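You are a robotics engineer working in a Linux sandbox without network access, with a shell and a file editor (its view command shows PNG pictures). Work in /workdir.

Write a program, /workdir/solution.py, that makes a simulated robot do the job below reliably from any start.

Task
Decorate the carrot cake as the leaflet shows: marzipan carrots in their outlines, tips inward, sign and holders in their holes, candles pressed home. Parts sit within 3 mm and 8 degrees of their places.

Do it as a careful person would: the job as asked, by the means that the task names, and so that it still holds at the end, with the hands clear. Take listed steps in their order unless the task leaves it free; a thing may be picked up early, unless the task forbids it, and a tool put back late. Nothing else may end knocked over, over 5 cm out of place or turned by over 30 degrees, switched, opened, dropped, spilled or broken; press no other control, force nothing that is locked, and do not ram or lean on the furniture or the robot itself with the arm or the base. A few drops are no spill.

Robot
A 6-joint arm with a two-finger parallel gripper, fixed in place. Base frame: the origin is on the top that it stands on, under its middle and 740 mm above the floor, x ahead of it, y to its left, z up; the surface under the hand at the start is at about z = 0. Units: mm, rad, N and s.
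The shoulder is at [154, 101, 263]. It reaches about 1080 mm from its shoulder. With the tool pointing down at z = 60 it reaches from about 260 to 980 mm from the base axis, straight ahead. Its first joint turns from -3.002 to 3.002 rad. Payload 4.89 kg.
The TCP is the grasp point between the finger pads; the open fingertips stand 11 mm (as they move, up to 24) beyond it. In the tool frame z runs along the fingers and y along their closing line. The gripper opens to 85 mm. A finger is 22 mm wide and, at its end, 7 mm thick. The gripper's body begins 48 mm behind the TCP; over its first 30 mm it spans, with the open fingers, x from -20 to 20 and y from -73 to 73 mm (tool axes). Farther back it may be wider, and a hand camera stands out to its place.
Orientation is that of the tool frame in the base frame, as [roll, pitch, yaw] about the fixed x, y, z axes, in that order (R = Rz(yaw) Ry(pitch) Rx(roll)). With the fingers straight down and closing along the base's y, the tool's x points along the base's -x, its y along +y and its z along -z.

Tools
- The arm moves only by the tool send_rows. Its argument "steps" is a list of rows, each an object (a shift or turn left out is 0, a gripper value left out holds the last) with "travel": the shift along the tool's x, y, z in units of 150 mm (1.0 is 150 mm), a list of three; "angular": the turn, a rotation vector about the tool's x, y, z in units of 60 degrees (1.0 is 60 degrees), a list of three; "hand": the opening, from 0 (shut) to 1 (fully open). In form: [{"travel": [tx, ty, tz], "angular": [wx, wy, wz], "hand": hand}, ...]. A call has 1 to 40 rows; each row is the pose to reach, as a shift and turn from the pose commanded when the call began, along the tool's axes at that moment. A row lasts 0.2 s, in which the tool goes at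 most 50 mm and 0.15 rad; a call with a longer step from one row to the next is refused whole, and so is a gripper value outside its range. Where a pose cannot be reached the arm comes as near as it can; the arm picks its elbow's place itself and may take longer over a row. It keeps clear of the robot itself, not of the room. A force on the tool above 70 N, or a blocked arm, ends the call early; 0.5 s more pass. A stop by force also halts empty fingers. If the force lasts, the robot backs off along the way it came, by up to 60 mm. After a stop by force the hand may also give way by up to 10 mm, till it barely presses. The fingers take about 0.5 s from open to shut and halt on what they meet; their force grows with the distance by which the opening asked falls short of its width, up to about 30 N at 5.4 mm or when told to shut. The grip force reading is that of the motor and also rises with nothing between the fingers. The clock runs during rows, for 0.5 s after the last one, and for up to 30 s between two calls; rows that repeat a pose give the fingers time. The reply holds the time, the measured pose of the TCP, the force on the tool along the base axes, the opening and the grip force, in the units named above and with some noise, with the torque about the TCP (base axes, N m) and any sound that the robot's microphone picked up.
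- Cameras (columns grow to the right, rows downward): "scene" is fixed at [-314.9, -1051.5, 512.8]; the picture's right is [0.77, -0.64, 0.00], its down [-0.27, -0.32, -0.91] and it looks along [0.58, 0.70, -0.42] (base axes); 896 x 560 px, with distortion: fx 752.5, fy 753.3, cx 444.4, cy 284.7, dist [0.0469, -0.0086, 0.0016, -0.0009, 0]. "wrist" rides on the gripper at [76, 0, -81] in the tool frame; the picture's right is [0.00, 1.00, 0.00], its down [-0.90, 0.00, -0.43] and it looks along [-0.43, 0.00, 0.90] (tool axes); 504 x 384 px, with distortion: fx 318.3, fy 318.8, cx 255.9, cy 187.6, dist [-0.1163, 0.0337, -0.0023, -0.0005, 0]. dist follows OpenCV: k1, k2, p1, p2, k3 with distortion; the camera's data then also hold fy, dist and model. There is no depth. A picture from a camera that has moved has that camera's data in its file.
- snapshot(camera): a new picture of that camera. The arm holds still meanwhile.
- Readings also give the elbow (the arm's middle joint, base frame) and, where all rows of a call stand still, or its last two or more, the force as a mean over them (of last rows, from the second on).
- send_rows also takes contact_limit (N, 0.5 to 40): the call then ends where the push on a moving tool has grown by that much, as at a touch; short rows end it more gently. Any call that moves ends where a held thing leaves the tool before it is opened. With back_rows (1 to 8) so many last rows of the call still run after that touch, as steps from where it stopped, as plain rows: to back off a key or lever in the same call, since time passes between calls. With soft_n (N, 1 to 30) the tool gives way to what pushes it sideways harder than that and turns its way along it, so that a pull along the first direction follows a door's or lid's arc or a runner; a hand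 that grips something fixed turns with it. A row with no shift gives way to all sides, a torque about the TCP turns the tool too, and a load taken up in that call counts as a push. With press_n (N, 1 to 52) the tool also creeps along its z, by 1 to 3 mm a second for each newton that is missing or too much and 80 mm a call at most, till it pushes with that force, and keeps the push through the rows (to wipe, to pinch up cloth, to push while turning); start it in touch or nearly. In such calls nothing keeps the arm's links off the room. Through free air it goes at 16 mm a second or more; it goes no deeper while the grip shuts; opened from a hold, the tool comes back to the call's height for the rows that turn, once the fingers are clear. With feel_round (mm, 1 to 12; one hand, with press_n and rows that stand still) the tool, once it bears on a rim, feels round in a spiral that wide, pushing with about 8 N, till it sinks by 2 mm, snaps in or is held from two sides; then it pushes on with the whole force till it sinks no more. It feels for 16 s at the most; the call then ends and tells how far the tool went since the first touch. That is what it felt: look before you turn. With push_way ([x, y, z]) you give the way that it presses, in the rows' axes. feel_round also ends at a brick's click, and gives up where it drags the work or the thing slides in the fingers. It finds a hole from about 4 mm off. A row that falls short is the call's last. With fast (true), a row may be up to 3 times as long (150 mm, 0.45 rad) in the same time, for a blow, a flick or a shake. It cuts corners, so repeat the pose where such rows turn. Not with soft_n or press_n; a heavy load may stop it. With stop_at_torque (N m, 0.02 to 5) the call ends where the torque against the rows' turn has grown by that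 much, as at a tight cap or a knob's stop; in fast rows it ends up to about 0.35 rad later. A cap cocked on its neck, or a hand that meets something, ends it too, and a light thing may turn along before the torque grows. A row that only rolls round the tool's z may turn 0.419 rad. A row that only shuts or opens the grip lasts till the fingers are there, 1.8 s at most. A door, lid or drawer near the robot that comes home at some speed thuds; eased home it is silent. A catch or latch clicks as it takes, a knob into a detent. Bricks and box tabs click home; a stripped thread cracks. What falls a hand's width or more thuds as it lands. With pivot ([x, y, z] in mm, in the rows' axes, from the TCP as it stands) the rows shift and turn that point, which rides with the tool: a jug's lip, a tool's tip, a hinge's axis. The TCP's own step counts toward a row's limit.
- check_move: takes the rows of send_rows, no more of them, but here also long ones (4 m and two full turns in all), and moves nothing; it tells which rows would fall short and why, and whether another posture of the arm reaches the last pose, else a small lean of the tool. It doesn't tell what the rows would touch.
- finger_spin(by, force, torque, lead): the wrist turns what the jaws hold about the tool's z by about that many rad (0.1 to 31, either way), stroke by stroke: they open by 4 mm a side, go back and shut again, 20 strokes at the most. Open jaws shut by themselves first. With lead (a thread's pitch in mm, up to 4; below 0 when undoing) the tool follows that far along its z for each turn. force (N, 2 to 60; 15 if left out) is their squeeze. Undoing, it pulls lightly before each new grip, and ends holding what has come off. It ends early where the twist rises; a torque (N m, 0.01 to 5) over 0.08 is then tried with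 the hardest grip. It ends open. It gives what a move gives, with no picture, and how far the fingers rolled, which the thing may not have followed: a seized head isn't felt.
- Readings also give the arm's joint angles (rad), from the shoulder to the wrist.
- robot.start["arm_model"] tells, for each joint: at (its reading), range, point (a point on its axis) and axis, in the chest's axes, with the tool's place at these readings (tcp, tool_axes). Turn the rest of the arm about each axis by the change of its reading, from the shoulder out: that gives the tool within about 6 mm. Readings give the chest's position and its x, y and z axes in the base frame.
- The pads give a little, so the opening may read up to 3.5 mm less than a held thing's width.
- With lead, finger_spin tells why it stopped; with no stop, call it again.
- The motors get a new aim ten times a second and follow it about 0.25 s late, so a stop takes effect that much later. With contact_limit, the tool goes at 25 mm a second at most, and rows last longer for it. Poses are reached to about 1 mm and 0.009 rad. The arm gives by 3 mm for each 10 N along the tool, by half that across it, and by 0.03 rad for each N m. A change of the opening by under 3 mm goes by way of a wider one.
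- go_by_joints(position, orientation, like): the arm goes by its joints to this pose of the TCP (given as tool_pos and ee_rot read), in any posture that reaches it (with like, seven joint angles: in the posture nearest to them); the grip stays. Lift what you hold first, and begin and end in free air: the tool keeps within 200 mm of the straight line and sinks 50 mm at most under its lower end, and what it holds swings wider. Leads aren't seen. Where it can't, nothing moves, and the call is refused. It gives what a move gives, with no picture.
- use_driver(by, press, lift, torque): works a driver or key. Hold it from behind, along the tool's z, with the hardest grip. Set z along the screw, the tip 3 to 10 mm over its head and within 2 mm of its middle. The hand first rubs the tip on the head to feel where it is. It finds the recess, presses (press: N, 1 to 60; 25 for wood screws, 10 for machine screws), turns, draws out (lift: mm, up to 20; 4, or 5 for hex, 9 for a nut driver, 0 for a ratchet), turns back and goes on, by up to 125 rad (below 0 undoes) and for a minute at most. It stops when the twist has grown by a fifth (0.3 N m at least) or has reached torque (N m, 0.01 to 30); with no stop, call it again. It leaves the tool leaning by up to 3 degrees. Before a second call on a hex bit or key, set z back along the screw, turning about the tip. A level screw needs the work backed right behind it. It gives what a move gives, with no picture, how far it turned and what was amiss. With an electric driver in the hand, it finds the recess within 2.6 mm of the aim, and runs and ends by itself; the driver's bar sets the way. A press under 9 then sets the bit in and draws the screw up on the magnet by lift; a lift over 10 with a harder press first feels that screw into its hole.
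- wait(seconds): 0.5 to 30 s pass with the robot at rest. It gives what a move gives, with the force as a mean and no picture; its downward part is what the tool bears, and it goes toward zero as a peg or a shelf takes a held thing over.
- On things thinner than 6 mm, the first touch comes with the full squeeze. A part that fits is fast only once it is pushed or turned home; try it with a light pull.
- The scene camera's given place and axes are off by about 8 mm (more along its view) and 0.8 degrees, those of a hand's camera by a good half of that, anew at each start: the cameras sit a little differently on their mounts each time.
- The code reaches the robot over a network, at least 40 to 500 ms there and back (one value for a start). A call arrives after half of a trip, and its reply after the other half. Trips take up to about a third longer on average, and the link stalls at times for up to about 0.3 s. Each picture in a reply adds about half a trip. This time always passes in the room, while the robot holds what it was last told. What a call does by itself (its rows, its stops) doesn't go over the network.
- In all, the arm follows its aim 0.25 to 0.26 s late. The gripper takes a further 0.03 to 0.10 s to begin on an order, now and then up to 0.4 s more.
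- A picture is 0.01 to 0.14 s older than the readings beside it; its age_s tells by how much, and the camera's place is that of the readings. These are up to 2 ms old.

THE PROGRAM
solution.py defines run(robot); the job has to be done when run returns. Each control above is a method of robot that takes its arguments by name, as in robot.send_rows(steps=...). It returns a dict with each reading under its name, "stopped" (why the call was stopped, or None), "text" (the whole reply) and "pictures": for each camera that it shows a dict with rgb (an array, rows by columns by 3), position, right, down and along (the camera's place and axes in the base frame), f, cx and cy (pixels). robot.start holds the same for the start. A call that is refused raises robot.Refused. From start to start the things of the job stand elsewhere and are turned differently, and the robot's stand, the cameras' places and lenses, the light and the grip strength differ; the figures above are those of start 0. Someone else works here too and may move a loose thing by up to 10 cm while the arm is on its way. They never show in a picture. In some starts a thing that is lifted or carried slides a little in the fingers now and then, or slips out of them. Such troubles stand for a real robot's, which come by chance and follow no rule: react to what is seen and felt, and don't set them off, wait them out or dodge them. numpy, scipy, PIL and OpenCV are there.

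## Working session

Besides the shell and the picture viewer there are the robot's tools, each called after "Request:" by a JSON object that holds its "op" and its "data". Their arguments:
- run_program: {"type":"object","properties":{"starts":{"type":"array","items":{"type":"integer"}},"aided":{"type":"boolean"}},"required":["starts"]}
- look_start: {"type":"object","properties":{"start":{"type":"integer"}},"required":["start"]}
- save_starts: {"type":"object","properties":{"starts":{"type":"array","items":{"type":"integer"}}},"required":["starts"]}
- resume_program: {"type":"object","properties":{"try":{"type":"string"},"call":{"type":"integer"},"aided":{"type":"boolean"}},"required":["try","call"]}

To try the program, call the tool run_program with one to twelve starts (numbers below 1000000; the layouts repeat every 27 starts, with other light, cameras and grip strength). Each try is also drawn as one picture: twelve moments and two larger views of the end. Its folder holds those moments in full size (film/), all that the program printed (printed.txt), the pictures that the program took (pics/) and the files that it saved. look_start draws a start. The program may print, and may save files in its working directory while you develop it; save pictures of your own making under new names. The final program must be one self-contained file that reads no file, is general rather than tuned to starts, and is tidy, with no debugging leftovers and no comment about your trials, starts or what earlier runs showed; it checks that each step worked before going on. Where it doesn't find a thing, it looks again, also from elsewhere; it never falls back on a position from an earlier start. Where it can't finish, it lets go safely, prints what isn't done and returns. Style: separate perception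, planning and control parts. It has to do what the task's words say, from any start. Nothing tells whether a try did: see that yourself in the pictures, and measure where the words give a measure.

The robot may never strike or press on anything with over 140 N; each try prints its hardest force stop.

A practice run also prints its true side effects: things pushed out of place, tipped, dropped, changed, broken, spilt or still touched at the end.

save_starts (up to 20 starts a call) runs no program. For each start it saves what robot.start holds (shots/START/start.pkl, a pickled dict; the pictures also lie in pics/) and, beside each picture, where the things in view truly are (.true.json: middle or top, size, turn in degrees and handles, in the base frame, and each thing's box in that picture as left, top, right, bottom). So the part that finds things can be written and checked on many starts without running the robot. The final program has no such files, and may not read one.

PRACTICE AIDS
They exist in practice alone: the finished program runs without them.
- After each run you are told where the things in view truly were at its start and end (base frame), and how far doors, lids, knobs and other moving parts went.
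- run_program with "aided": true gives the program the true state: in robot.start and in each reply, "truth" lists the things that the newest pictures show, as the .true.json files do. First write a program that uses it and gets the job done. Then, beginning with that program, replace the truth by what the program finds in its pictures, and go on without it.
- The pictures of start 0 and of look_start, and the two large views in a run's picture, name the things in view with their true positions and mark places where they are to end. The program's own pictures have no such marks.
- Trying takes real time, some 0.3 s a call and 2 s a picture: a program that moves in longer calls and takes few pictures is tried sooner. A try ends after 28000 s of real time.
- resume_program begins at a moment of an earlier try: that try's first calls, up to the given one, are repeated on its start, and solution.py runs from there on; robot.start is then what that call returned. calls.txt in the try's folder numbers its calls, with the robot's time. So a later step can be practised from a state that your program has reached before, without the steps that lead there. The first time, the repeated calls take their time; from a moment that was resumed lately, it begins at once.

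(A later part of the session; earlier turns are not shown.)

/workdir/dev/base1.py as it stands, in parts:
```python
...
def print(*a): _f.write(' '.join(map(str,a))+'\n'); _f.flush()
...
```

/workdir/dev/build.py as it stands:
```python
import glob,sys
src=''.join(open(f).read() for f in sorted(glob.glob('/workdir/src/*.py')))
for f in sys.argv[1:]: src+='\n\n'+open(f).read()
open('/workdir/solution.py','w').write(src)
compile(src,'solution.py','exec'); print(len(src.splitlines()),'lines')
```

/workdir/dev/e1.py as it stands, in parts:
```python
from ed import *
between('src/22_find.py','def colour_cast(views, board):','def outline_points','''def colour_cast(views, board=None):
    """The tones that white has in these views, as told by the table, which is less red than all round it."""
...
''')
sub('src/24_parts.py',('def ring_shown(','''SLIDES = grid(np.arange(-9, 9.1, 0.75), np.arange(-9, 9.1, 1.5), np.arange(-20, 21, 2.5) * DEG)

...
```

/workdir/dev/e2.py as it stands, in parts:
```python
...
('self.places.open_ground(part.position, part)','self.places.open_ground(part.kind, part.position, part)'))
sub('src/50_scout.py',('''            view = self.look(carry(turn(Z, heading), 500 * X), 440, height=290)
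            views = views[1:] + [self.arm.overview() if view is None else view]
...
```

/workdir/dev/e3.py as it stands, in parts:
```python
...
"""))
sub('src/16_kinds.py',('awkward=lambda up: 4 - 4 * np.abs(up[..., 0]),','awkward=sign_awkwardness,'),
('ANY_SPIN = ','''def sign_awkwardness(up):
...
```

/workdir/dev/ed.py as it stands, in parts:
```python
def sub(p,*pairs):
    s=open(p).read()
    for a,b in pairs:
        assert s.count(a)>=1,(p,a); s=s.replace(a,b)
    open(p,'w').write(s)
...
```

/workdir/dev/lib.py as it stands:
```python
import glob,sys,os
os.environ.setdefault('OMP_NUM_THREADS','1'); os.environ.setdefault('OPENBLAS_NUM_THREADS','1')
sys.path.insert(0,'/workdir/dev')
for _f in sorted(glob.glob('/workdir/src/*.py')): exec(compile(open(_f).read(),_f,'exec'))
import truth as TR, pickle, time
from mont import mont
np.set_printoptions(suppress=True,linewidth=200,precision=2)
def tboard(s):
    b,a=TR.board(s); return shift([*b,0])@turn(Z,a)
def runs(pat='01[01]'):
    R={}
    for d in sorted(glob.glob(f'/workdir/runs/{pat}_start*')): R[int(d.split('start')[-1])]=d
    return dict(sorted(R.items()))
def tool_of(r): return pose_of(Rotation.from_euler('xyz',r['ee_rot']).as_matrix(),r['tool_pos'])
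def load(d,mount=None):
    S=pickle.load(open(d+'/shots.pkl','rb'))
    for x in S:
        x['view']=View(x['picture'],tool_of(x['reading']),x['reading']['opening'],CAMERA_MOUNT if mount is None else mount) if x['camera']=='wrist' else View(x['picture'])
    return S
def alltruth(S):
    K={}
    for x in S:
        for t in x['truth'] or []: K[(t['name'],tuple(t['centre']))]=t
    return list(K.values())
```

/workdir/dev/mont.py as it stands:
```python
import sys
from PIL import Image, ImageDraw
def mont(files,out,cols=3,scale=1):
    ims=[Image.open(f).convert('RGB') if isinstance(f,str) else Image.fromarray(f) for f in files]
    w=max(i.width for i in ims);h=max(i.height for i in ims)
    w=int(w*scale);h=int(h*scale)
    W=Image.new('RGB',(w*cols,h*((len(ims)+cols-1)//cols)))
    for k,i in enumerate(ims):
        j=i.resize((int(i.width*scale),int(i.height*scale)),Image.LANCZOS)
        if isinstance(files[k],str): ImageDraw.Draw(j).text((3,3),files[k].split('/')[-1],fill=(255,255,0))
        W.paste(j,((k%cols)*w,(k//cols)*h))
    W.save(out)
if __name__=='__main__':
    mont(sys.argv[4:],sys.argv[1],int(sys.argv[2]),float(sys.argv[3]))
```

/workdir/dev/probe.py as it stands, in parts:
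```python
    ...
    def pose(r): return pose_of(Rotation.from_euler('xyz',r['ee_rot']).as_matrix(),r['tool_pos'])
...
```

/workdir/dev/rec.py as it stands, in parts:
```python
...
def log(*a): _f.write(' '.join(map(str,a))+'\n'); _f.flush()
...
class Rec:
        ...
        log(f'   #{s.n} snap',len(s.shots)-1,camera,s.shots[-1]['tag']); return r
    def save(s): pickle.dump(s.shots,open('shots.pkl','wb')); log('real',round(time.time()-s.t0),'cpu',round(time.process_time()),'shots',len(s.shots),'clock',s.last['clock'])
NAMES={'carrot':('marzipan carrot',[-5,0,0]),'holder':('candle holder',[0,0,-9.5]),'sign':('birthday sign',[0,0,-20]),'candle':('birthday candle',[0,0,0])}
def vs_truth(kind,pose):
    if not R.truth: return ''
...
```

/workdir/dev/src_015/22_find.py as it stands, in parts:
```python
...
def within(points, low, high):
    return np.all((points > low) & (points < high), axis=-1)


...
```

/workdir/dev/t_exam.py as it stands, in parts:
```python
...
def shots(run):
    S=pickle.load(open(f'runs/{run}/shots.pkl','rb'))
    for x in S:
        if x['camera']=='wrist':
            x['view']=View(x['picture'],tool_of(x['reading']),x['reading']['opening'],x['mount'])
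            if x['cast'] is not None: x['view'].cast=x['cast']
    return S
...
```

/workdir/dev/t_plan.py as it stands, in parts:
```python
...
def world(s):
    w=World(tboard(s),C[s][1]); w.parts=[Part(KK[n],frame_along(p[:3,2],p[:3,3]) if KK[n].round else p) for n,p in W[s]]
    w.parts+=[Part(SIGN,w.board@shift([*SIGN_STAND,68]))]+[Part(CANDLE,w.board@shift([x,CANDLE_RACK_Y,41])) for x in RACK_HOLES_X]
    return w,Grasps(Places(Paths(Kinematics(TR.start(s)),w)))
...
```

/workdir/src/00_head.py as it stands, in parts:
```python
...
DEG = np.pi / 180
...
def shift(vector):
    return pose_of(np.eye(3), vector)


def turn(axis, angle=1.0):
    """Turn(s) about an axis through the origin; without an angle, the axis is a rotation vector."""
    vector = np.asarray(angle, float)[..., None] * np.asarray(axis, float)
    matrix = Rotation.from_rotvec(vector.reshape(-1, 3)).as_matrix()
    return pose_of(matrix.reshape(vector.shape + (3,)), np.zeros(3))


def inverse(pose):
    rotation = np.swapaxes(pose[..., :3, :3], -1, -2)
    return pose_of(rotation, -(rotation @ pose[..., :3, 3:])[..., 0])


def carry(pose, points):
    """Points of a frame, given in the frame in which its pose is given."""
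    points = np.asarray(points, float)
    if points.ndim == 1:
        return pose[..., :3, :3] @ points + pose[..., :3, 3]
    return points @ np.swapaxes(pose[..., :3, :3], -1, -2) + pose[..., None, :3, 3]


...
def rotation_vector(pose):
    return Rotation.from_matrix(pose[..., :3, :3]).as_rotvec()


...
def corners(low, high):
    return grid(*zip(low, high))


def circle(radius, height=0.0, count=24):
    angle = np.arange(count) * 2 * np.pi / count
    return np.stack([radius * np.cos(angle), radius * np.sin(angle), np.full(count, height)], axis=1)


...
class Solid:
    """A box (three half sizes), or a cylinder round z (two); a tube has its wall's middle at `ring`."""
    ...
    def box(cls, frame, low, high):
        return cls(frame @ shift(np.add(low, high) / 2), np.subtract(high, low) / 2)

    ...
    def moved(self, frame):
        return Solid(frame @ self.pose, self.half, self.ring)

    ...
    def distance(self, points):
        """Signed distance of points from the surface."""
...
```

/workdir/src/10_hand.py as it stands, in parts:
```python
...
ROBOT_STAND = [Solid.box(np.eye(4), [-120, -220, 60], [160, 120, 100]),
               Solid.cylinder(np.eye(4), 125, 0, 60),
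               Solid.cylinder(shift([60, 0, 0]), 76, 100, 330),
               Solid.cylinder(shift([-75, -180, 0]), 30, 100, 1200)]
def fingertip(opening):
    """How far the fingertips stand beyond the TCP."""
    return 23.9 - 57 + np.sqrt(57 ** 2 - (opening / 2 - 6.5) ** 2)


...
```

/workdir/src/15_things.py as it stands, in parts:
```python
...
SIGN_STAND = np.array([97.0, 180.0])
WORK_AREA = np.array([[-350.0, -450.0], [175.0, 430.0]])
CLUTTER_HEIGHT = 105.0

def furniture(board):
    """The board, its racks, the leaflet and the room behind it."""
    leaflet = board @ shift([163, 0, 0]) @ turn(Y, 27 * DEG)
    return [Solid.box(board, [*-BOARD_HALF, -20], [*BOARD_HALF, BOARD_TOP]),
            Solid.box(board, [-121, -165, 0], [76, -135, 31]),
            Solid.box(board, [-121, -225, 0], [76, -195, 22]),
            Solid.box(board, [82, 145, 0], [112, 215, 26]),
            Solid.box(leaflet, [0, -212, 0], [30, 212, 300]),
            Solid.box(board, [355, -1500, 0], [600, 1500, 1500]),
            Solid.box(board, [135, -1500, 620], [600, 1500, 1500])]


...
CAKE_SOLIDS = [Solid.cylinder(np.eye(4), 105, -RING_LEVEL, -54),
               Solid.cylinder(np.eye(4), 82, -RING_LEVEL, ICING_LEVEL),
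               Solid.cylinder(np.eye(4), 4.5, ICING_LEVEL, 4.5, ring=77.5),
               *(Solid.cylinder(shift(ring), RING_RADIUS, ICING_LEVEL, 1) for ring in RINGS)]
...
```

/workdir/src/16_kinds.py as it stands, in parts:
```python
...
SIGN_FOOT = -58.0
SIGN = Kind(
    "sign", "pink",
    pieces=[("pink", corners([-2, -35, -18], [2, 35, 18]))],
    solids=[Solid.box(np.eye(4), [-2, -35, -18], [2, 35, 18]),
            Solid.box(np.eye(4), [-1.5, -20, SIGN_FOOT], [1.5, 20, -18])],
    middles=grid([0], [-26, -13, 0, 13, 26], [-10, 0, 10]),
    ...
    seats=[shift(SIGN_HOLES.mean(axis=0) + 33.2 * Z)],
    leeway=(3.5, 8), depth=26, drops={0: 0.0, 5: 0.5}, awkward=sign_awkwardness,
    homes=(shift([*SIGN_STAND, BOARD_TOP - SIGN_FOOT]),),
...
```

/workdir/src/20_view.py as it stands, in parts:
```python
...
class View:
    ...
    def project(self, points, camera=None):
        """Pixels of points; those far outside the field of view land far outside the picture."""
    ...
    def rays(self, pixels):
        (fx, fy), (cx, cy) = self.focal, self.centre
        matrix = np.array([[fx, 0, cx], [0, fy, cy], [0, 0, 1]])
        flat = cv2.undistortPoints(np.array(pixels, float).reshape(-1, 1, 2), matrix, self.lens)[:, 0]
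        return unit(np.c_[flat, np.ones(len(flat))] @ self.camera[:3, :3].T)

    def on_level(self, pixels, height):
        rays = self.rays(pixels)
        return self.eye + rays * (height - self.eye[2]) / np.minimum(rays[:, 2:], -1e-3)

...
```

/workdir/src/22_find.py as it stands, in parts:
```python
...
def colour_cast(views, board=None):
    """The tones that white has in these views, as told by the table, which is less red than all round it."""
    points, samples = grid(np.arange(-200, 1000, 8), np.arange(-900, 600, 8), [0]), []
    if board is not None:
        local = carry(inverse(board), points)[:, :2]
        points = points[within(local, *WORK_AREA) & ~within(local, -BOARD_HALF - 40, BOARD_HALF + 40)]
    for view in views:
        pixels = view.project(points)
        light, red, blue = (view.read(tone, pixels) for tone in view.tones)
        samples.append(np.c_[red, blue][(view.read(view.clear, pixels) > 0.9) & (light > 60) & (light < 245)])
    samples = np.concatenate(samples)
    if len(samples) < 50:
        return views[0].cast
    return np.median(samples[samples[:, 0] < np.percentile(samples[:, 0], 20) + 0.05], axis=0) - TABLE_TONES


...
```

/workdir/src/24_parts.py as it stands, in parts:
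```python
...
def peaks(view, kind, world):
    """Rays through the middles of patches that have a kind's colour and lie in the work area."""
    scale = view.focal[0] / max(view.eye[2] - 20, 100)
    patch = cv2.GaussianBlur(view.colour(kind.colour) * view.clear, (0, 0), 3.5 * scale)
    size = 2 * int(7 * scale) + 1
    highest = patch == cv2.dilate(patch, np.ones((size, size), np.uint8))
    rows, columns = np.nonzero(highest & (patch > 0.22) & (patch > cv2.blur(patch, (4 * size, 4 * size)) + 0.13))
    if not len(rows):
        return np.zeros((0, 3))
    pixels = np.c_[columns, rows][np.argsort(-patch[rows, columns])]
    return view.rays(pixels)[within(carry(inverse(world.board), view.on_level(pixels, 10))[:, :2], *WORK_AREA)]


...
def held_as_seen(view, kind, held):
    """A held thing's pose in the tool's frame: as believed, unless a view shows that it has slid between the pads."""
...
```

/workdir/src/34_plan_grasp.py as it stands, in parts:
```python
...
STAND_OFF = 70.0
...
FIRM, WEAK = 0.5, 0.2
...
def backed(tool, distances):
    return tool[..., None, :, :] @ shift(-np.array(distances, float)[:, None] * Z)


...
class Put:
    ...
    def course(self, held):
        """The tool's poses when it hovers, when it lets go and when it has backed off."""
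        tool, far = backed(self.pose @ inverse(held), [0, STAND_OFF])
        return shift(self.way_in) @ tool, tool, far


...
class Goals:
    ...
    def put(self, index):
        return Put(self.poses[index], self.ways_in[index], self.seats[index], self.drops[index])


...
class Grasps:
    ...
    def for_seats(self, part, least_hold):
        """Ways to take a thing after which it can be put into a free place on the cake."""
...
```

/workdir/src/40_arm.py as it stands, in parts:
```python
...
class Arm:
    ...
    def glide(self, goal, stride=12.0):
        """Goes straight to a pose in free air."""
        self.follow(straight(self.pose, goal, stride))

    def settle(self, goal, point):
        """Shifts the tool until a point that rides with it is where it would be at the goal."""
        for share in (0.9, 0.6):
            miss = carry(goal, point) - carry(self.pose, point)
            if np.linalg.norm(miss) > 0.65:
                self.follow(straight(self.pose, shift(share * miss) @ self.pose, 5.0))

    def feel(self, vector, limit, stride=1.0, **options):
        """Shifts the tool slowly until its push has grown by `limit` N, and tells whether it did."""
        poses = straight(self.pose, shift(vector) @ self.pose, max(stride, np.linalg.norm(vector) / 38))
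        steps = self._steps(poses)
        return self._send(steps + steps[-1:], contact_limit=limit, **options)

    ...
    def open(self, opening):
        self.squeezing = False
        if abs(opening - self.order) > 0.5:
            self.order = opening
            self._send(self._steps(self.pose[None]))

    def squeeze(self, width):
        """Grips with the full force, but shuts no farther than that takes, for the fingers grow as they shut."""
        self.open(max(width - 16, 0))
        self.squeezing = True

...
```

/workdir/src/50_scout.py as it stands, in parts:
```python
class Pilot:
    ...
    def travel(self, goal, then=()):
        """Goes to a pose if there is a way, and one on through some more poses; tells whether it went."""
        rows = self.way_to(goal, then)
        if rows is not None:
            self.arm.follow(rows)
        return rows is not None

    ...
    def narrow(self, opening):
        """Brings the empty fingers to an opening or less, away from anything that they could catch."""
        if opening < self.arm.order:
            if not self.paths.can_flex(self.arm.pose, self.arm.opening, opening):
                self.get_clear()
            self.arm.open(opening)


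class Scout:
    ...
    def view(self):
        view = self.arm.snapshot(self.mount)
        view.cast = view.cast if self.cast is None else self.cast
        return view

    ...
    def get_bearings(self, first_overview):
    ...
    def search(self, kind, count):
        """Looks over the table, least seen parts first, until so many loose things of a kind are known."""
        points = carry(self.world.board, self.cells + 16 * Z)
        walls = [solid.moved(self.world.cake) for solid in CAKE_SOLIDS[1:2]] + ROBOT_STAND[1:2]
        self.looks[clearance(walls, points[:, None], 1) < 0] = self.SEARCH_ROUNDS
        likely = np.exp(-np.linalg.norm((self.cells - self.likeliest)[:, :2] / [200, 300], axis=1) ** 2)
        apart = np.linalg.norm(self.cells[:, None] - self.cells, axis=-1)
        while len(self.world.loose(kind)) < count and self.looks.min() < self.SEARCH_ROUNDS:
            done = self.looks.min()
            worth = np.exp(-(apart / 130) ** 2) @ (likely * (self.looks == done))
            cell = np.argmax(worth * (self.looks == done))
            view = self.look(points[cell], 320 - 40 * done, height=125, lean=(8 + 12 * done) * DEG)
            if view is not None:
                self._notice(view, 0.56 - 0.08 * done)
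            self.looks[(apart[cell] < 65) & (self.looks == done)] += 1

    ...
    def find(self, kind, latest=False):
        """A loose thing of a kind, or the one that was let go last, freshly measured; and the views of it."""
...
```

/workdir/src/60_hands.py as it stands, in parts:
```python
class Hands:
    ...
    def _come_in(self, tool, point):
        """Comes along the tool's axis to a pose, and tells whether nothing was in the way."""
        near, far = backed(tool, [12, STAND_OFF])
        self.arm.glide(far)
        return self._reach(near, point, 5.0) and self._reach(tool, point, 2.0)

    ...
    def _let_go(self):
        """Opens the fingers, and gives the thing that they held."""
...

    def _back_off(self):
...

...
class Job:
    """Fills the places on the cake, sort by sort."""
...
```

```bash
cd /workdir; ls -la dev/held.pkl; cat dev/mk_held.py dev/t_held.py; cat dev/drop.py dev/stop_sign.py; n=$(grep -n "TOOK sign" runs/034_start40/log.txt | head -1 | cut -d: -f1); sed -n "$((n-2)),$((n+30))p" runs/034_start40/log.txt | cut -c1-170
```

```text
from t_exam import *
D=[]
for d in sorted(glob.glob('runs/01[579]_start*')+glob.glob('runs/020_*')):
    try: S=pickle.load(open(d+'/shots.pkl','rb'))
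    except Exception as e: continue
    last=None
    for i,x in enumerate(S):
        if x['tag']=='seat' and x.get('held'):
            n,p=x['held'][:2]
            if last is not None and last[0]==n and np.allclose(last[1],p,atol=0.5): continue
            last=(n,p); P=tool_of(x['reading'])@p
            mid={'carrot':[-5,0,0],'holder':[0,0,-9.5],'sign':[0,0,-20],'candle':[0,0,0]}[n]
            T=[t for t in x['truth'] or [] if gap(t['centre'],P[:3,3])<40 and n in t['name'] and (n!='candle' or 'holder' not in t['name'])]
            if not T: continue
            t=min(T,key=lambda t:gap(t['centre'],carry(P,mid)))
            D.append(dict(run=d[5:],i=i,n=n,p=p,picture=x['picture'],reading=x['reading'],mount=x['mount'],cast=x['cast'],err=P[:3,:3].T@(t['centre']-carry(P,mid)),terr=tool_of(x['reading'])[:3,:3].T@(t['centre']-carry(P,mid)),tilt=t['tilt'],mytilt=np.degrees(angle_between(P[:3,2],Z))))
pickle.dump(D,open('dev/held.pkl','wb'))
import collections; print(collections.Counter(x['n'] for x in D))
for k,x in enumerate(D):
    if np.abs(x['terr']).max()>2 or abs(x['tilt']-x['mytilt'])>5: print(k,x['run'],x['i'],x['n'],x['terr'].round(1),x['tilt'],round(x['mytilt']))
from t_exam import *
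def overlay(v,kind,pose,scale=4,half=60,centre=None):
    c=v.project(pose[:3,3]) if centre is None else centre
    x0,y0=int(np.clip(c[0]-half,0,504-2*half)),int(np.clip(c[1]-half,0,384-2*half))
    im=cv2.resize(v.rgb[y0:y0+2*half,x0:x0+2*half].astype(np.uint8),None,fx=scale,fy=scale,interpolation=cv2.INTER_CUBIC)
    pts=silhouette(v,kind,pose)[0]
    for p in (v.project(carry(pose,pts))-[x0,y0]+0.5)*scale: cv2.circle(im,(int(p[0]),int(p[1])),1,(255,0,255),-1)
    return im
if __name__=='__main__':
  ims=[]
  for a in sys.argv[1:]:
    run,idx=a.split(':'); S=shots(run)
    for i in idx.split(','):
        x=S[int(i)]; n,p,_,_=x['held']; v=x['view']; P=v.tool@p; ims.append(overlay(v,KK[n],P))
        print(i,x['tag'],[(t['centre'],t['tilt']) for t in x['truth'] or [] if gap(t['centre'],P[:3,3])<40 and n in t['name']],carry(P,[0,0,-9.5]))
  mont(ims,'pics/a.png',3,1)

MAX_REAL=2400; MAX_SHOTS=150; MAX_CPU=350
NEED={'carrot':0,'holder':1,'sign':1,'candle':1}; DROPS={'sign':2,'candle':2,'holder':1}
World.lacking=lambda s:[k for k in LEAFLET_ORDER for _ in range(NEED[k.name]-len(s.seated(k)))]
_fs=World.free_seats
World.free_seats=lambda s,k:[i for i in _fs(s,k) if k is not CANDLE or i in [p.seat for p in s.seated(HOLDER)]]
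_search=Scout.search
Scout.search=lambda s,k,n:_search(s,k,n if 'find' in [f.name for f in traceback.extract_stack()] else min(n,NEED[k.name]))
_follow=Arm.follow; _rng=np.random.default_rng()
def _fol(s,poses):
    h=R.job.world.held; st=[f.name for f in traceback.extract_stack()]
    if h and DROPS.get(h.kind.name) and 'travel' in st and 'seat' in st:
        DROPS[h.kind.name]-=1; k=int(_rng.uniform(0.6 if h.kind is HOLDER else 0.0,0.95)*len(poses))+1
        _follow(s,poses[:k]); log('DROPPING',h.kind.name,(s.pose@h.pose)[:3,3]); s.open(min(30+s.opening,85)); s.open(0); raise Trouble('test drop')
    _follow(s,poses)
Arm.follow=_fol
STOP_AT='sign'; MAX_REAL=2500; MAX_SHOTS=200
   #513 t=821.6 rows 8 {'contact_limit': 4.0} [756.8, 177.2, 78.8] [-180.   -0.   45.] F [0.1, -0.4, 0.4] o 20.4 0.1  
   #514 t=822.7 rows 1  [756.4, 177.8, 78.7] [-179.   -0.   45.] F [-2.1, 2.4, 0.0] o 4.4 16.4  ['mean force: [-1.44, 1.23, 0.58]']
TOOK sign grip 0 o20>4.4 0 pad(0,17)  
   #515 t=825.5 rows 11  [756.5, 176.6, 116.9] [-180.   -0.   45.] F [0.6, -0.3, 0.6] o 4.4 16.4  
   #516 t=827.4 rows 6  [757.2, 176.3, 166.1] [-179.   -0.   45.] F [0.7, -0.1, -0.9] o 4.4 16.5  
   #518 t=830.0 rows 8  [605.9, 74.3, 174.5] [-180.    0.   45.] F [-0.6, 0.9, -1.3] o 4.4 15.8  
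   #519 t=831.1 rows 2  [606.4, 72.7, 174.4] [-180.    0.   45.] F [-0.2, -0.1, 0.8] o 4.4 16.9  
HOVER 0 d0 0 pt0
   #520 snap 97 wrist seat
PRINT The sign has slid in the fingers.
   #522 t=832.8 rows 2  [602.6, 70.7, 178.9] [-180.    0.   45.] F [-0.3, -0.2, 0.1] o 4.4 16.0  
   #523 t=833.9 rows 2  [602.6, 70.7, 178.8] [-180.    0.   45.] F [0.6, -0.2, -0.3] o 4.4 16.4  
HOVER 0 d0 0 pt0
   #524 snap 98 wrist seat
PRINT The sign has slid in the fingers.
   #526 t=836.1 rows 4  [607.5, 75.9, 183.6] [180.  15.  45.] F [-0.7, 0.4, -0.7] o 4.4 16.4  
   #527 t=837.2 rows 2  [607.8, 75.1, 183.5] [-180.   15.   45.] F [0.9, -0.2, -0.7] o 4.4 16.3  
HOVER 0 d0 14v pt0
   #528 snap 99 wrist seat
   #529 t=839.5 rows 6 {'contact_limit': 4.0} [607.5, 74.4, 168.5] [-180.   15.   45.] F [0.0, 0.4, 0.1] o 4.4 16.6 STOP stopped in row 6: the force on the tool changed b
   #530 t=840.6 rows 2  [607.9, 74.4, 168.4] [-180.   15.   45.] F [-1.0, -0.5, 7.2] o 4.4 16.2  
   #531 t=841.6 rows 2  [608.9, 75.0, 168.0] [-180.   15.   45.] F [-1.2, -1.3, 13.2] o 4.4 16.8  
   #532 t=843.2 rows 36 {'contact_limit': 8.0, 'soft_n': 1.5} [609.5, 75.2, 167.9] [-180.   15.   45.] F [0.1, 0.6, 1.8] o 4.4 15.8 STOP stopped in row 5: the force on th
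   #533 t=844.2 rows 2  [609.9, 75.2, 167.7] [-180.   15.   45.] F [-0.4, -1.4, 7.4] o 4.4 16.8  
   #534 t=845.5 rows 3  [607.9, 75.5, 180.4] [-180.   15.   45.] F [-0.2, 0.7, -0.2] o 4.4 16.1  
LOWERED False  
   #536 t=847.0 rows 2  [607.4, 74.3, 183.6] [-180.   15.   45.] F [0.0, 0.2, 0.2] o 4.4 16.3  
   #537 t=848.0 rows 2  [607.7, 75.6, 184.2] [-180.   15.   45.] F [0.8, -0.7, -0.4] o 4.4 15.7  
HOVER 0 d0 15v pt0
   #538 snap 100 wrist seat
   #539 t=850.2 rows 6 {'contact_limit': 4.0} [609.1, 77.2, 168.2] [-180.   15.   45.] F [-0.4, -0.8, -0.2] o 4.4 16.4 STOP stopped in row 6: the force on the tool change
   #540 t=851.3 rows 2  [609.6, 77.1, 168.0] [-180.   15.   45.] F [-0.3, 0.3, 7.2] o 4.4 16.4  
   #541 t=852.4 rows 2  [610.5, 76.7, 167.7] [-180.   15.   45.] F [-0.4, -0.7, 12.0] o 4.4 16.1  ls: cannot access 'dev/held.pkl': No such file or directory
```

```bash
cd /workdir; ./py - <<'E'
from ed import *
sub('src/15_things.py',
("""WORK_AREA = np.array([[-350.0, -450.0], [175.0, 430.0]])
""","""WORK_AREA = np.array([[-360.0, -490.0], [320.0, 450.0]])
BARE_TABLE = np.array([[-350.0, -450.0], [175.0, 430.0]])
LEAFLET = Solid.box(shift([163, 0, 0]) @ turn(Y, 27 * DEG), [0, -226, 0], [200, 218, 300])
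"""),
("""    leaflet = board @ shift([163, 0, 0]) @ turn(Y, 27 * DEG)
""",""),
("Solid.box(leaflet, [0, -212, 0], [30, 212, 300]),","LEAFLET.moved(board),"))
sub('src/22_find.py',("within(local, *WORK_AREA) & ~","within(local, *BARE_TABLE) & ~"))
sub('src/24_parts.py',
('''that have a kind's colour and lie in the work area."""''','''that have a kind's colour and lie in the work area, off the leaflet."""'''),
("""    return view.rays(pixels)[within(carry(inverse(world.board), view.on_level(pixels, 10))[:, :2], *WORK_AREA)]
""","""    spots, eye = (carry(inverse(world.board), points) for points in (view.on_level(pixels, 10), view.eye))
    printed = LEAFLET.distance(np.linspace(spots, eye, 40)).min(axis=0) < -7
    return view.rays(pixels)[within(spots[:, :2], *WORK_AREA) & ~printed]
"""))
sub('src/50_scout.py',
("""        walls = [solid.moved(self.world.cake) for solid in CAKE_SOLIDS[1:2]] + ROBOT_STAND[1:2]
""","""        walls = [CAKE_SOLIDS[1].moved(self.world.cake), LEAFLET.moved(self.world.board), ROBOT_STAND[1]]
"""))
sub('src/16_kinds.py',("leeway=(3.5, 8), depth=26","leeway=(7, 15), depth=26"))
sub('dev/rec.py',
("""    def save(s): pickle.dump(s.shots,open('shots.pkl','wb')); log(""","""    def save(s):
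        for x in s.shots: x['picture']=dict(x['picture'],rgb=cv2.imencode('.jpg',x['picture']['rgb'],[cv2.IMWRITE_JPEG_QUALITY,98,cv2.IMWRITE_JPEG_SAMPLING_FACTOR,cv2.IMWRITE_JPEG_SAMPLING_FACTOR_444])[1])
        pickle.dump(s.shots,open('shots.pkl','wb')); log("""))
sub('dev/t_exam.py',("""    for x in S:
        if x['camera']""","""    for x in S:
        if x['picture']['rgb'].ndim<3: x['picture']['rgb']=cv2.imdecode(x['picture']['rgb'],1)
        if x['camera']"""))
E
cat dev/shots.py; cat > dev/ex7.py <<'E'

MAX_REAL=1500
def _work(s):
    s.scout.get_bearings(s.overview); H=s.hands; arm=H.arm; rng=np.random.default_rng(); D=[]
    part,views=s.scout.find(SIGN); pick=next(s.grasps.for_seats(part,FIRM)); pad=fingertip(4)*Z
    pivot=shift(18*Z); tool0=part.pose@pick.grasp
    for k in range(9):
        a=rng.uniform(0,2*np.pi); sl=np.array([5*np.cos(a),5*np.sin(a),rng.choice([-1,1])*rng.uniform(4,13)*DEG])*(k>0)
        P=shift([sl[0],0,sl[1]])@pivot@turn(Y,sl[2])@inverse(pivot); tool=tool0@inverse(P); far=backed(tool,[STAND_OFF])[0]
        H.pilot.narrow(20)
        if not H.pilot.travel(far,[tool]): continue
        arm.open(20)
        if not H._come_in(tool,pad): break
        arm.squeeze(4); at=arm.pose; miss=carry(inverse(arm.pose)@tool,pad)-pad; true=shift(miss*[1,0,1])@P@pick.held
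        s.world.parts.remove(part); s.world.held=replace(part,pose=true)
        up=shift(45*Z)@at; arm.glide(up,6.0)
        over=pick.put.course(pick.held)[0]
        if H.pilot.travel(over):
            v=s.scout.view(); R.shots[-1].update(true=true,nominal=pick.held,slide=sl)
        H.pilot.travel(up); foot=carry(true,SIGN_FOOT*Z); near=shift(21*Z)@at
        arm.glide(near); arm.settle(near,foot); arm.feel(-21*Z,6.0,2.0,soft_n=1.5); log('BACK',(arm.pose-at)[:3,3])
        if (arm.pose-at)[2,3]>8: break
        H._let_go(); s.world.parts.append(part); H._back_off()
Job.work=_work
E
./py dev/build.py dev/rec.py dev/ex7.py
```

```text
import sys,pickle
from mont import mont
d=sys.argv[1]; S=pickle.load(open(f'/workdir/runs/{d}/shots.pkl','rb'))
idx=[int(a) for a in sys.argv[4:]]
mont([S[i]['picture']['rgb'] for i in idx],'/workdir/pics/a.png',int(sys.argv[2]),float(sys.argv[3]))
2709 lines
```

Request:
{"op": "run_program", "data": {"starts": [40,7,2,105], "aided": true}}

```text
start 40: the program ran to its end; ended at 313 s after 208 calls; force stops 0; side effects: none; picture: runs/035_start40/film.png
truly, at the start (base frame, mm): carrot cake middle [560.0, 119.0, 46.0], turned -135.0 degrees; candle holder middle [310.0, -22.0, 17.0], turned -128.0 degrees; candle holder middle [474.0, 237.0, 18.0], turned -157.0 degrees; candle holder middle [194.0, 62.0, 8.0], turned 122.0 degrees; marzipan carrot middle [777.0, 282.0, 7.0], turned 55.0 degrees; marzipan carrot middle [507.0, 415.0, 7.0], turned 84.0 degrees; marzipan carrot middle [595.0, 294.0, 17.0], turned 84.0 degrees; birthday sign middle [756.0, 178.0, 48.0], turned -135.0 degrees; birthday candle middle [337.0, 44.0, 41.0], turned 45.0 degrees; birthday candle middle [376.0, 6.0,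 41.0], turned 45.0 degrees; birthday candle middle [415.0, -33.0, 41.0], turned 45.0 degrees; birthday candle middle [454.0, -72.0, 41.0], turned 45.0 degrees
truly, at the end (base frame, mm): carrot cake middle [560.0, 119.0, 46.0], turned -135.0 degrees; candle holder middle [474.0, 237.0, 18.0], turned -157.0 degrees; candle holder middle [194.0, 62.0, 8.0], turned 122.0 degrees; marzipan carrot middle [777.0, 282.0, 7.0], turned 55.0 degrees; marzipan carrot middle [507.0, 415.0, 7.0], turned 84.0 degrees; marzipan carrot middle [595.0, 294.0, 17.0], turned 84.0 degrees; birthday sign middle [756.0, 178.0, 48.0], turned -135.0 degrees; birthday candle middle [337.0, 44.0, 41.0], turned 45.0 degrees; birthday candle middle [376.0, 6.0, 41.0], turned 45.0 degrees; birthday candle middle [415.0, -33.0, 41.0], turned 45.0 degrees; birthday candle middle [454.0, -72.0, 41.0], turned 45.0 degrees; leaflet middle [744.0, -65.0, 133.0], turned -135.0 degrees; cake board middle [560.0, 119.0, 16.0], turned -135.0 degrees
The cake is decorated.

start 7: the program ran to its end; ended at 337 s after 212 calls; force stops 0; side effects: none; picture: runs/035_start7/film.png
truly, at the start (base frame, mm): carrot cake middle [518.0, -147.0, 46.0], turned -45.0 degrees; candle holder middle [778.0, -314.0, 17.0], turned -33.0 degrees; candle holder middle [579.0, -14.0, 18.0], turned 114.0 degrees; candle holder middle [756.0, -272.0, 8.0], turned -91.0 degrees; candle holder middle [709.0, -356.0, 17.0], turned -71.0 degrees; marzipan carrot middle [337.0, -225.0, 7.0], turned 138.0 degrees; marzipan carrot middle [291.0, -173.0, 7.0], turned -39.0 degrees; marzipan carrot middle [386.0, 50.0, 17.0], turned -175.0 degrees; birthday sign middle [459.0, 48.0, 48.0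], turned -45.0 degrees; birthday candle middle [592.0, -370.0, 41.0], turned 135.0 degrees; birthday candle middle [631.0, -331.0, 41.0], turned 135.0 degrees; birthday candle middle [670.0, -292.0, 41.0], turned 135.0 degrees; birthday candle middle [709.0, -253.0, 41.0], turned 135.0 degrees; cake board middle [518.0, -147.0, 16.0], turned -45.0 degrees; leaflet middle [701.0, 37.0, 133.0], turned -45.0 degrees
truly, at the end (base frame, mm): carrot cake middle [518.0, -147.0, 46.0], turned -45.0 degrees; candle holder middle [778.0, -314.0, 17.0], turned -33.0 degrees; candle holder middle [580.0, -14.0, 18.0], turned 114.0 degrees; candle holder middle [756.0, -272.0, 8.0], turned -91.0 degrees; candle holder middle [709.0, -356.0, 17.0], turned -71.0 degrees; marzipan carrot middle [337.0, -225.0, 7.0], turned 138.0 degrees; marzipan carrot middle [291.0, -173.0, 7.0], turned -39.0 degrees; marzipan carrot middle [386.0, 51.0, 17.0], turned -175.0 degrees; birthday sign middle [459.0, 48.0, 48.0], turned -45.0 degrees; birthday candle middle [592.0, -370.0, 41.0], turned 135.0 degrees; birthday candle middle [631.0, -331.0, 41.0], turned 135.0 degrees; birthday candle middle [670.0, -292.0, 41.0], turned 135.0 degrees; birthday candle middle [709.0, -253.0, 41.0], turned 135.0 degrees; leaflet middle [701.0, 37.0, 133.0], turned -45.0 degrees; cake board middle [518.0, -147.0, 16.0], turned -45.0 degrees
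The cake is decorated.

start 2: the program ran to its end; ended at 156 s after 93 calls; force stops 0; side effects: ck sign is still touched; picture: runs/035_start2/film.png
truly, at the start (base frame, mm): carrot cake middle [266.0, -412.0, 46.0], turned 12.0 degrees; candle holder middle [339.0, -701.0, 17.0], turned 180.0 degrees; candle holder middle [152.0, -462.0, 17.0], turned -58.0 degrees; candle holder middle [451.0, -561.0, 18.0], turned 168.0 degrees; candle holder middle [434.0, -456.0, 18.0], turned -84.0 degrees; marzipan carrot middle [186.0, -214.0, 17.0], turned 172.0 degrees; marzipan carrot middle [396.0, -138.0, 7.0], turned -5.0 degrees; marzipan carrot middle [301.0, -214.0, 17.0], turned 47.0 degrees; birthday sign middle [409.0, -240.0, 48.0], turned -90.0 degrees; birthday candle middle [207.0, -630.0, 41.0], turned 90.0 degrees; birthday candle middle [262.0, -630.0, 41.0], turned 90.0 degrees; birthday candle middle [317.0, -630.0, 41.0], turned 90.0 degrees; birthday candle middle [372.0, -630.0, 41.0], turned 90.0 degrees; cake board middle [312.0, -420.0, 16.0], turned -90.0 degrees
truly, at the end (base frame, mm): carrot cake middle [265.0, -412.0, 46.0], turned 12.0 degrees; candle holder middle [339.0, -701.0, 17.0], turned 180.0 degrees; candle holder middle [152.0, -462.0, 17.0], turned -58.0 degrees; candle holder middle [451.0, -560.0, 18.0], turned 168.0 degrees; candle holder middle [433.0, -456.0, 18.0], turned -84.0 degrees; marzipan carrot middle [185.0, -214.0, 17.0], turned 172.0 degrees; marzipan carrot middle [396.0, -138.0, 7.0], turned -5.0 degrees; marzipan carrot middle [300.0, -214.0, 17.0], turned 47.0 degrees; birthday sign middle [409.0, -232.0, 72.0], turned -89.0 degrees; birthday candle middle [207.0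, -630.0, 41.0], turned 90.0 degrees; birthday candle middle [262.0, -630.0, 41.0], turned 90.0 degrees; birthday candle middle [317.0, -630.0, 41.0], turned 90.0 degrees; birthday candle middle [372.0, -630.0, 41.0], turned 90.0 degrees; cake board middle [311.0, -420.0, 16.0], turned -90.0 degrees; leaflet middle [572.0, -420.0, 133.0], turned -90.0 degrees
The cake is decorated.

start 105: the program ran to its end; ended at 95 s after 66 calls; force stops 0; side effects: ck sign is still touched; picture: runs/035_start105/film.png
truly, at the start (base frame, mm): carrot cake middle [480.0, -312.0, 46.0], turned -180.0 degrees; candle holder middle [505.0, -107.0, 17.0], turned 5.0 degrees; candle holder middle [224.0, -418.0, 17.0], turned 172.0 degrees; candle holder middle [633.0, -367.0, 19.0], turned 154.0 degrees; candle holder middle [508.0, -70.0, 17.0], turned 44.0 degrees; marzipan carrot middle [655.0, -122.0, 7.0], turned 159.0 degrees; marzipan carrot middle [673.0, -215.0, 17.0], turned 52.0 degrees; marzipan carrot middle [770.0, -405.0, 7.0], turned 1.0 degrees; birthday sign middle [660.0, -409.0, 48.0], turned 180.0 degrees; birthday candle middle [270.0, -207.0, 41.0], turned 0.0 degrees; birthday candle middle [270.0, -262.0, 41.0], turned 0.0 degrees; birthday candle middle [270.0, -317.0, 41.0], turned 0.0 degrees; birthday candle middle [270.0, -372.0, 41.0], turned 0.0 degrees; leaflet middle [485.0, -574.0, 133.0], turned -180.0 degrees; cake board middle [480.0, -312.0, 16.0], turned -180.0 degrees
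truly, at the end (base frame, mm): carrot cake middle [480.0, -312.0, 46.0], turned 180.0 degrees; candle holder middle [505.0, -107.0, 17.0], turned 5.0 degrees; candle holder middle [224.0, -418.0, 17.0], turned 172.0 degrees; candle holder middle [634.0, -368.0, 18.0], turned 154.0 degrees; candle holder middle [508.0, -70.0, 17.0], turned 44.0 degrees; marzipan carrot middle [655.0, -122.0, 7.0], turned 159.0 degrees; marzipan carrot middle [673.0, -215.0, 17.0], turned 52.0 degrees; marzipan carrot middle [770.0, -405.0, 7.0], turned 1.0 degrees; birthday sign middle [661.0, -409.0, 48.0], turned 180.0 degrees; birthday candle middle [270.0, -207.0, 41.0], turned 0.0 degrees; birthday candle middle [270.0, -262.0, 41.0], turned 0.0 degrees; birthday candle middle [270.0, -317.0, 41.0], turned 0.0 degrees; birthday candle middle [270.0, -372.0, 41.0], turned 0.0 degrees; leaflet middle [485.0, -574.0, 133.0], turned -180.0 degrees; cake board middle [480.0, -312.0, 16.0], turned 180.0 degrees
The cake is decorated.
```

```bash
cd /workdir; cat > dev/shots.py <<'E'
import sys,pickle,cv2
from mont import mont
d=sys.argv[1]; S=pickle.load(open(f'/workdir/runs/{d}/shots.pkl','rb'))
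idx=[int(a) for a in sys.argv[4:]]
dec=lambda a:a if a.ndim==3 else cv2.imdecode(a,1)
mont([dec(S[i]['picture']['rgb']) for i in idx],'/workdir/pics/a.png',int(sys.argv[2]),float(sys.argv[3]))
E
cat > dev/t_sign.py <<'E'
from t_exam import *
np.set_printoptions(precision=1,suppress=True)
D=[dict(x,run=r) for r in ('035_start40','035_start7','035_start2','035_start105') for x in shots(r) if 'true' in x]
def slide_of(p,nom):
    M=shift(-18*Z)@p@inverse(nom)@shift(18*Z); return np.array([M[0,3],M[2,3],np.degrees(rotation_vector(M)[1])])
if __name__=='__main__':
  ims=[]
  for k,x in enumerate(D):
    v=x['view']; t0=time.process_time(); est=held_as_seen(v,SIGN,x['nominal']); t=[t for t in x['truth'] if 'sign' in t['name']]
    te=t and v.tool[:3,:3].T@(t[0]['centre']-carry(v.tool@x['true'],[0,0,-20]))
    ee=t and v.tool[:3,:3].T@(t[0]['centre']-carry(v.tool@est,[0,0,-20]))
    print(k,x['run'][9:],slide_of(x['true'],x['nominal']),'est',slide_of(est,x['nominal']),'foot err',(carry(est,SIGN_FOOT*Z)-carry(x['true'],SIGN_FOOT*Z))[::2],'truth-true',te[::2],'truth-est',ee[::2],t[0]['tilt'],'%.2f'%(time.process_time()-t0))
    c=v.project(carry(v.tool@x['true'],corners([-2,-35,-18],[2,35,18]))); x0=int(c[:,0].mean()-25)
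    im=cv2.resize(v.rgb[110:384,x0:x0+50].astype(np.uint8),None,fx=3,fy=3,interpolation=cv2.INTER_CUBIC)
    for p in (c-[x0,110]+.5)*3: cv2.circle(im,(int(p[0]),int(p[1])),2,(0,255,0),-1)
    ims.append(im)
  mont([ims[i] for i in (0,1,2,3,9,10,11,18,19,20,len(ims)-1)],'pics/a.png',11,1)
E
./py dev/t_sign.py
```

```text
0 40 [ 0.3 -0.6  0. ] est [0. 0. 0.] foot err [-0.3  0.6] truth-true [ 0.5 -1.1] truth-est [ 0.9 -1.7] 1 0.01
1 40 [ 5.2 -1.1 12.9] est [ 3.8  1.5 10. ] foot err [-4.   3.1] truth-true [ 0.7 -0.6] truth-est [ 2.7 -3.3] 13 0.01
2 40 [-5.3  0.7  7.8] est [-3.7 -1.5 10. ] foot err [ 3.6 -2.5] truth-true [ 1.  -0.3] truth-est [-1.1  2. ] 8 0.01
3 40 [4.6 2.3 8.1] est [3.8 3.  7.5] foot err [-1.4  0.8] truth-true [ 0.8 -1. ] truth-est [ 1.8 -1.7] 8 0.01
4 40 [  4.2   2.9 -12.9] est [ 3.7  3.  -7.5] foot err [4.3 0.9] truth-true [1.1 0.1] truth-est [ 0.3 -0.2] 13 0.02
5 40 [ -4.   -3.5 -12.2] est [-4.5 -3.  -7.5] foot err [3.7 1.2] truth-true [ 0.6 -0.5] truth-est [ 0.  -1.1] 12 0.02
6 40 [ -4.4  -2.7 -10.9] est [-4.5 -3.  -5. ] foot err [5.2 0.4] truth-true [ 0.9 -0.4] truth-est [-0.3 -0.3] 11 0.01
7 40 [ 4.3 -1.3  9.6] est [3.  1.5 5. ] foot err [-5.5  3.4] truth-true [ 1.  -1.4] truth-est [ 3.4 -4.4] 10 0.01
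8 40 [-2.3  4.4  6. ] est [0.8 1.5 7.5] foot err [ 4.4 -3.1] truth-true [ 0.6 -0.5] truth-est [-2.8  2.5] 6 0.01
9 7 [-0.  -0.4  0. ] est [0. 0. 0.] foot err [0.  0.4] truth-true [ 0.2 -0.8] truth-est [ 0.1 -1.2] 0 0.01
10 7 [ -3.2  -3.4 -10.1] est [-3.8 -3.  -7.5] foot err [1.8 0.8] truth-true [ 0.2 -0.3] truth-est [ 0.2 -0.8] 10 0.01
11 7 [-1.  -4.9 -8.8] est [-2.3 -4.5 -5. ] foot err [2.2 0.8] truth-true [0.  0.1] truth-est [ 0.3 -0.4] 9 0.01
12 7 [-2.4  4.2 11.7] est [-0.7  1.5 15. ] foot err [ 4.6 -3.4] truth-true [0.5 0.1] truth-est [-2.  3.] 12 0.01
13 7 [ 5.2 -1.1  9.9] est [3. 3. 5.] foot err [-6.5  4.7] truth-true [0.6 0.3] truth-est [ 4. -4.] 10 0.01
14 7 [4.5 0.7 8.4] est [3. 3. 5.] foot err [-4.6  2.6] truth-true [ 0.5 -0.6] truth-est [ 2.9 -3. ] 8 0.01
15 7 [ -4.7   2.2 -11.8] est [-3.7 -1.5  2.5] foot err [13.8 -2.7] truth-true [ 0.1 -0.1] truth-est [-4.2  3.4] 11 0.01
16 7 [-4.5  2.2 -7.3] est [-4.5  1.5 -2.5] foot err [ 4.3 -0.3] truth-true [0.4 0.2] truth-est [-0.8  0.8] 7 0.01
17 7 [ -1.    4.9 -10.7] est [0. 0. 0.] foot err [10.6 -4. ] truth-true [-0.2  0.3] truth-est [-3.8  5. ] 11 0.01
18 2 [0.4 0.1 0. ] est [ 1.5 -0.  -5. ] foot err [-3.4 -0.3] truth-true [-0.5 -1.3] truth-est [-0.4 -1.2] 1 0.02
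19 2 [ -2.1   4.3 -12.7] est [1.5 1.5 7.5] foot err [21.8 -2. ] truth-true [-1.4  3.8] truth-est [-9.9  6.4] 13 0.02
20 2 [-3.9 -3.9 -5.3] est [ 6. -3. -5.] foot err [10.1  0.9] truth-true [  9.6 -11. ] truth-est [ -0.3 -11.9] 24 0.02
21 105 [ 0. -0.  0.] est [0. 0. 0.] foot err [-0.  0.] truth-true [-0.2  0.1] truth-est [-0.2  0.1] 1 0.01
22 105 [ 2.8 -3.9  6.2] est [9.  7.5 0. ] foot err [ 0.6 11.7] truth-true [ 2.9 31.2] truth-est [-1.8 19.6] 6 0.01
```

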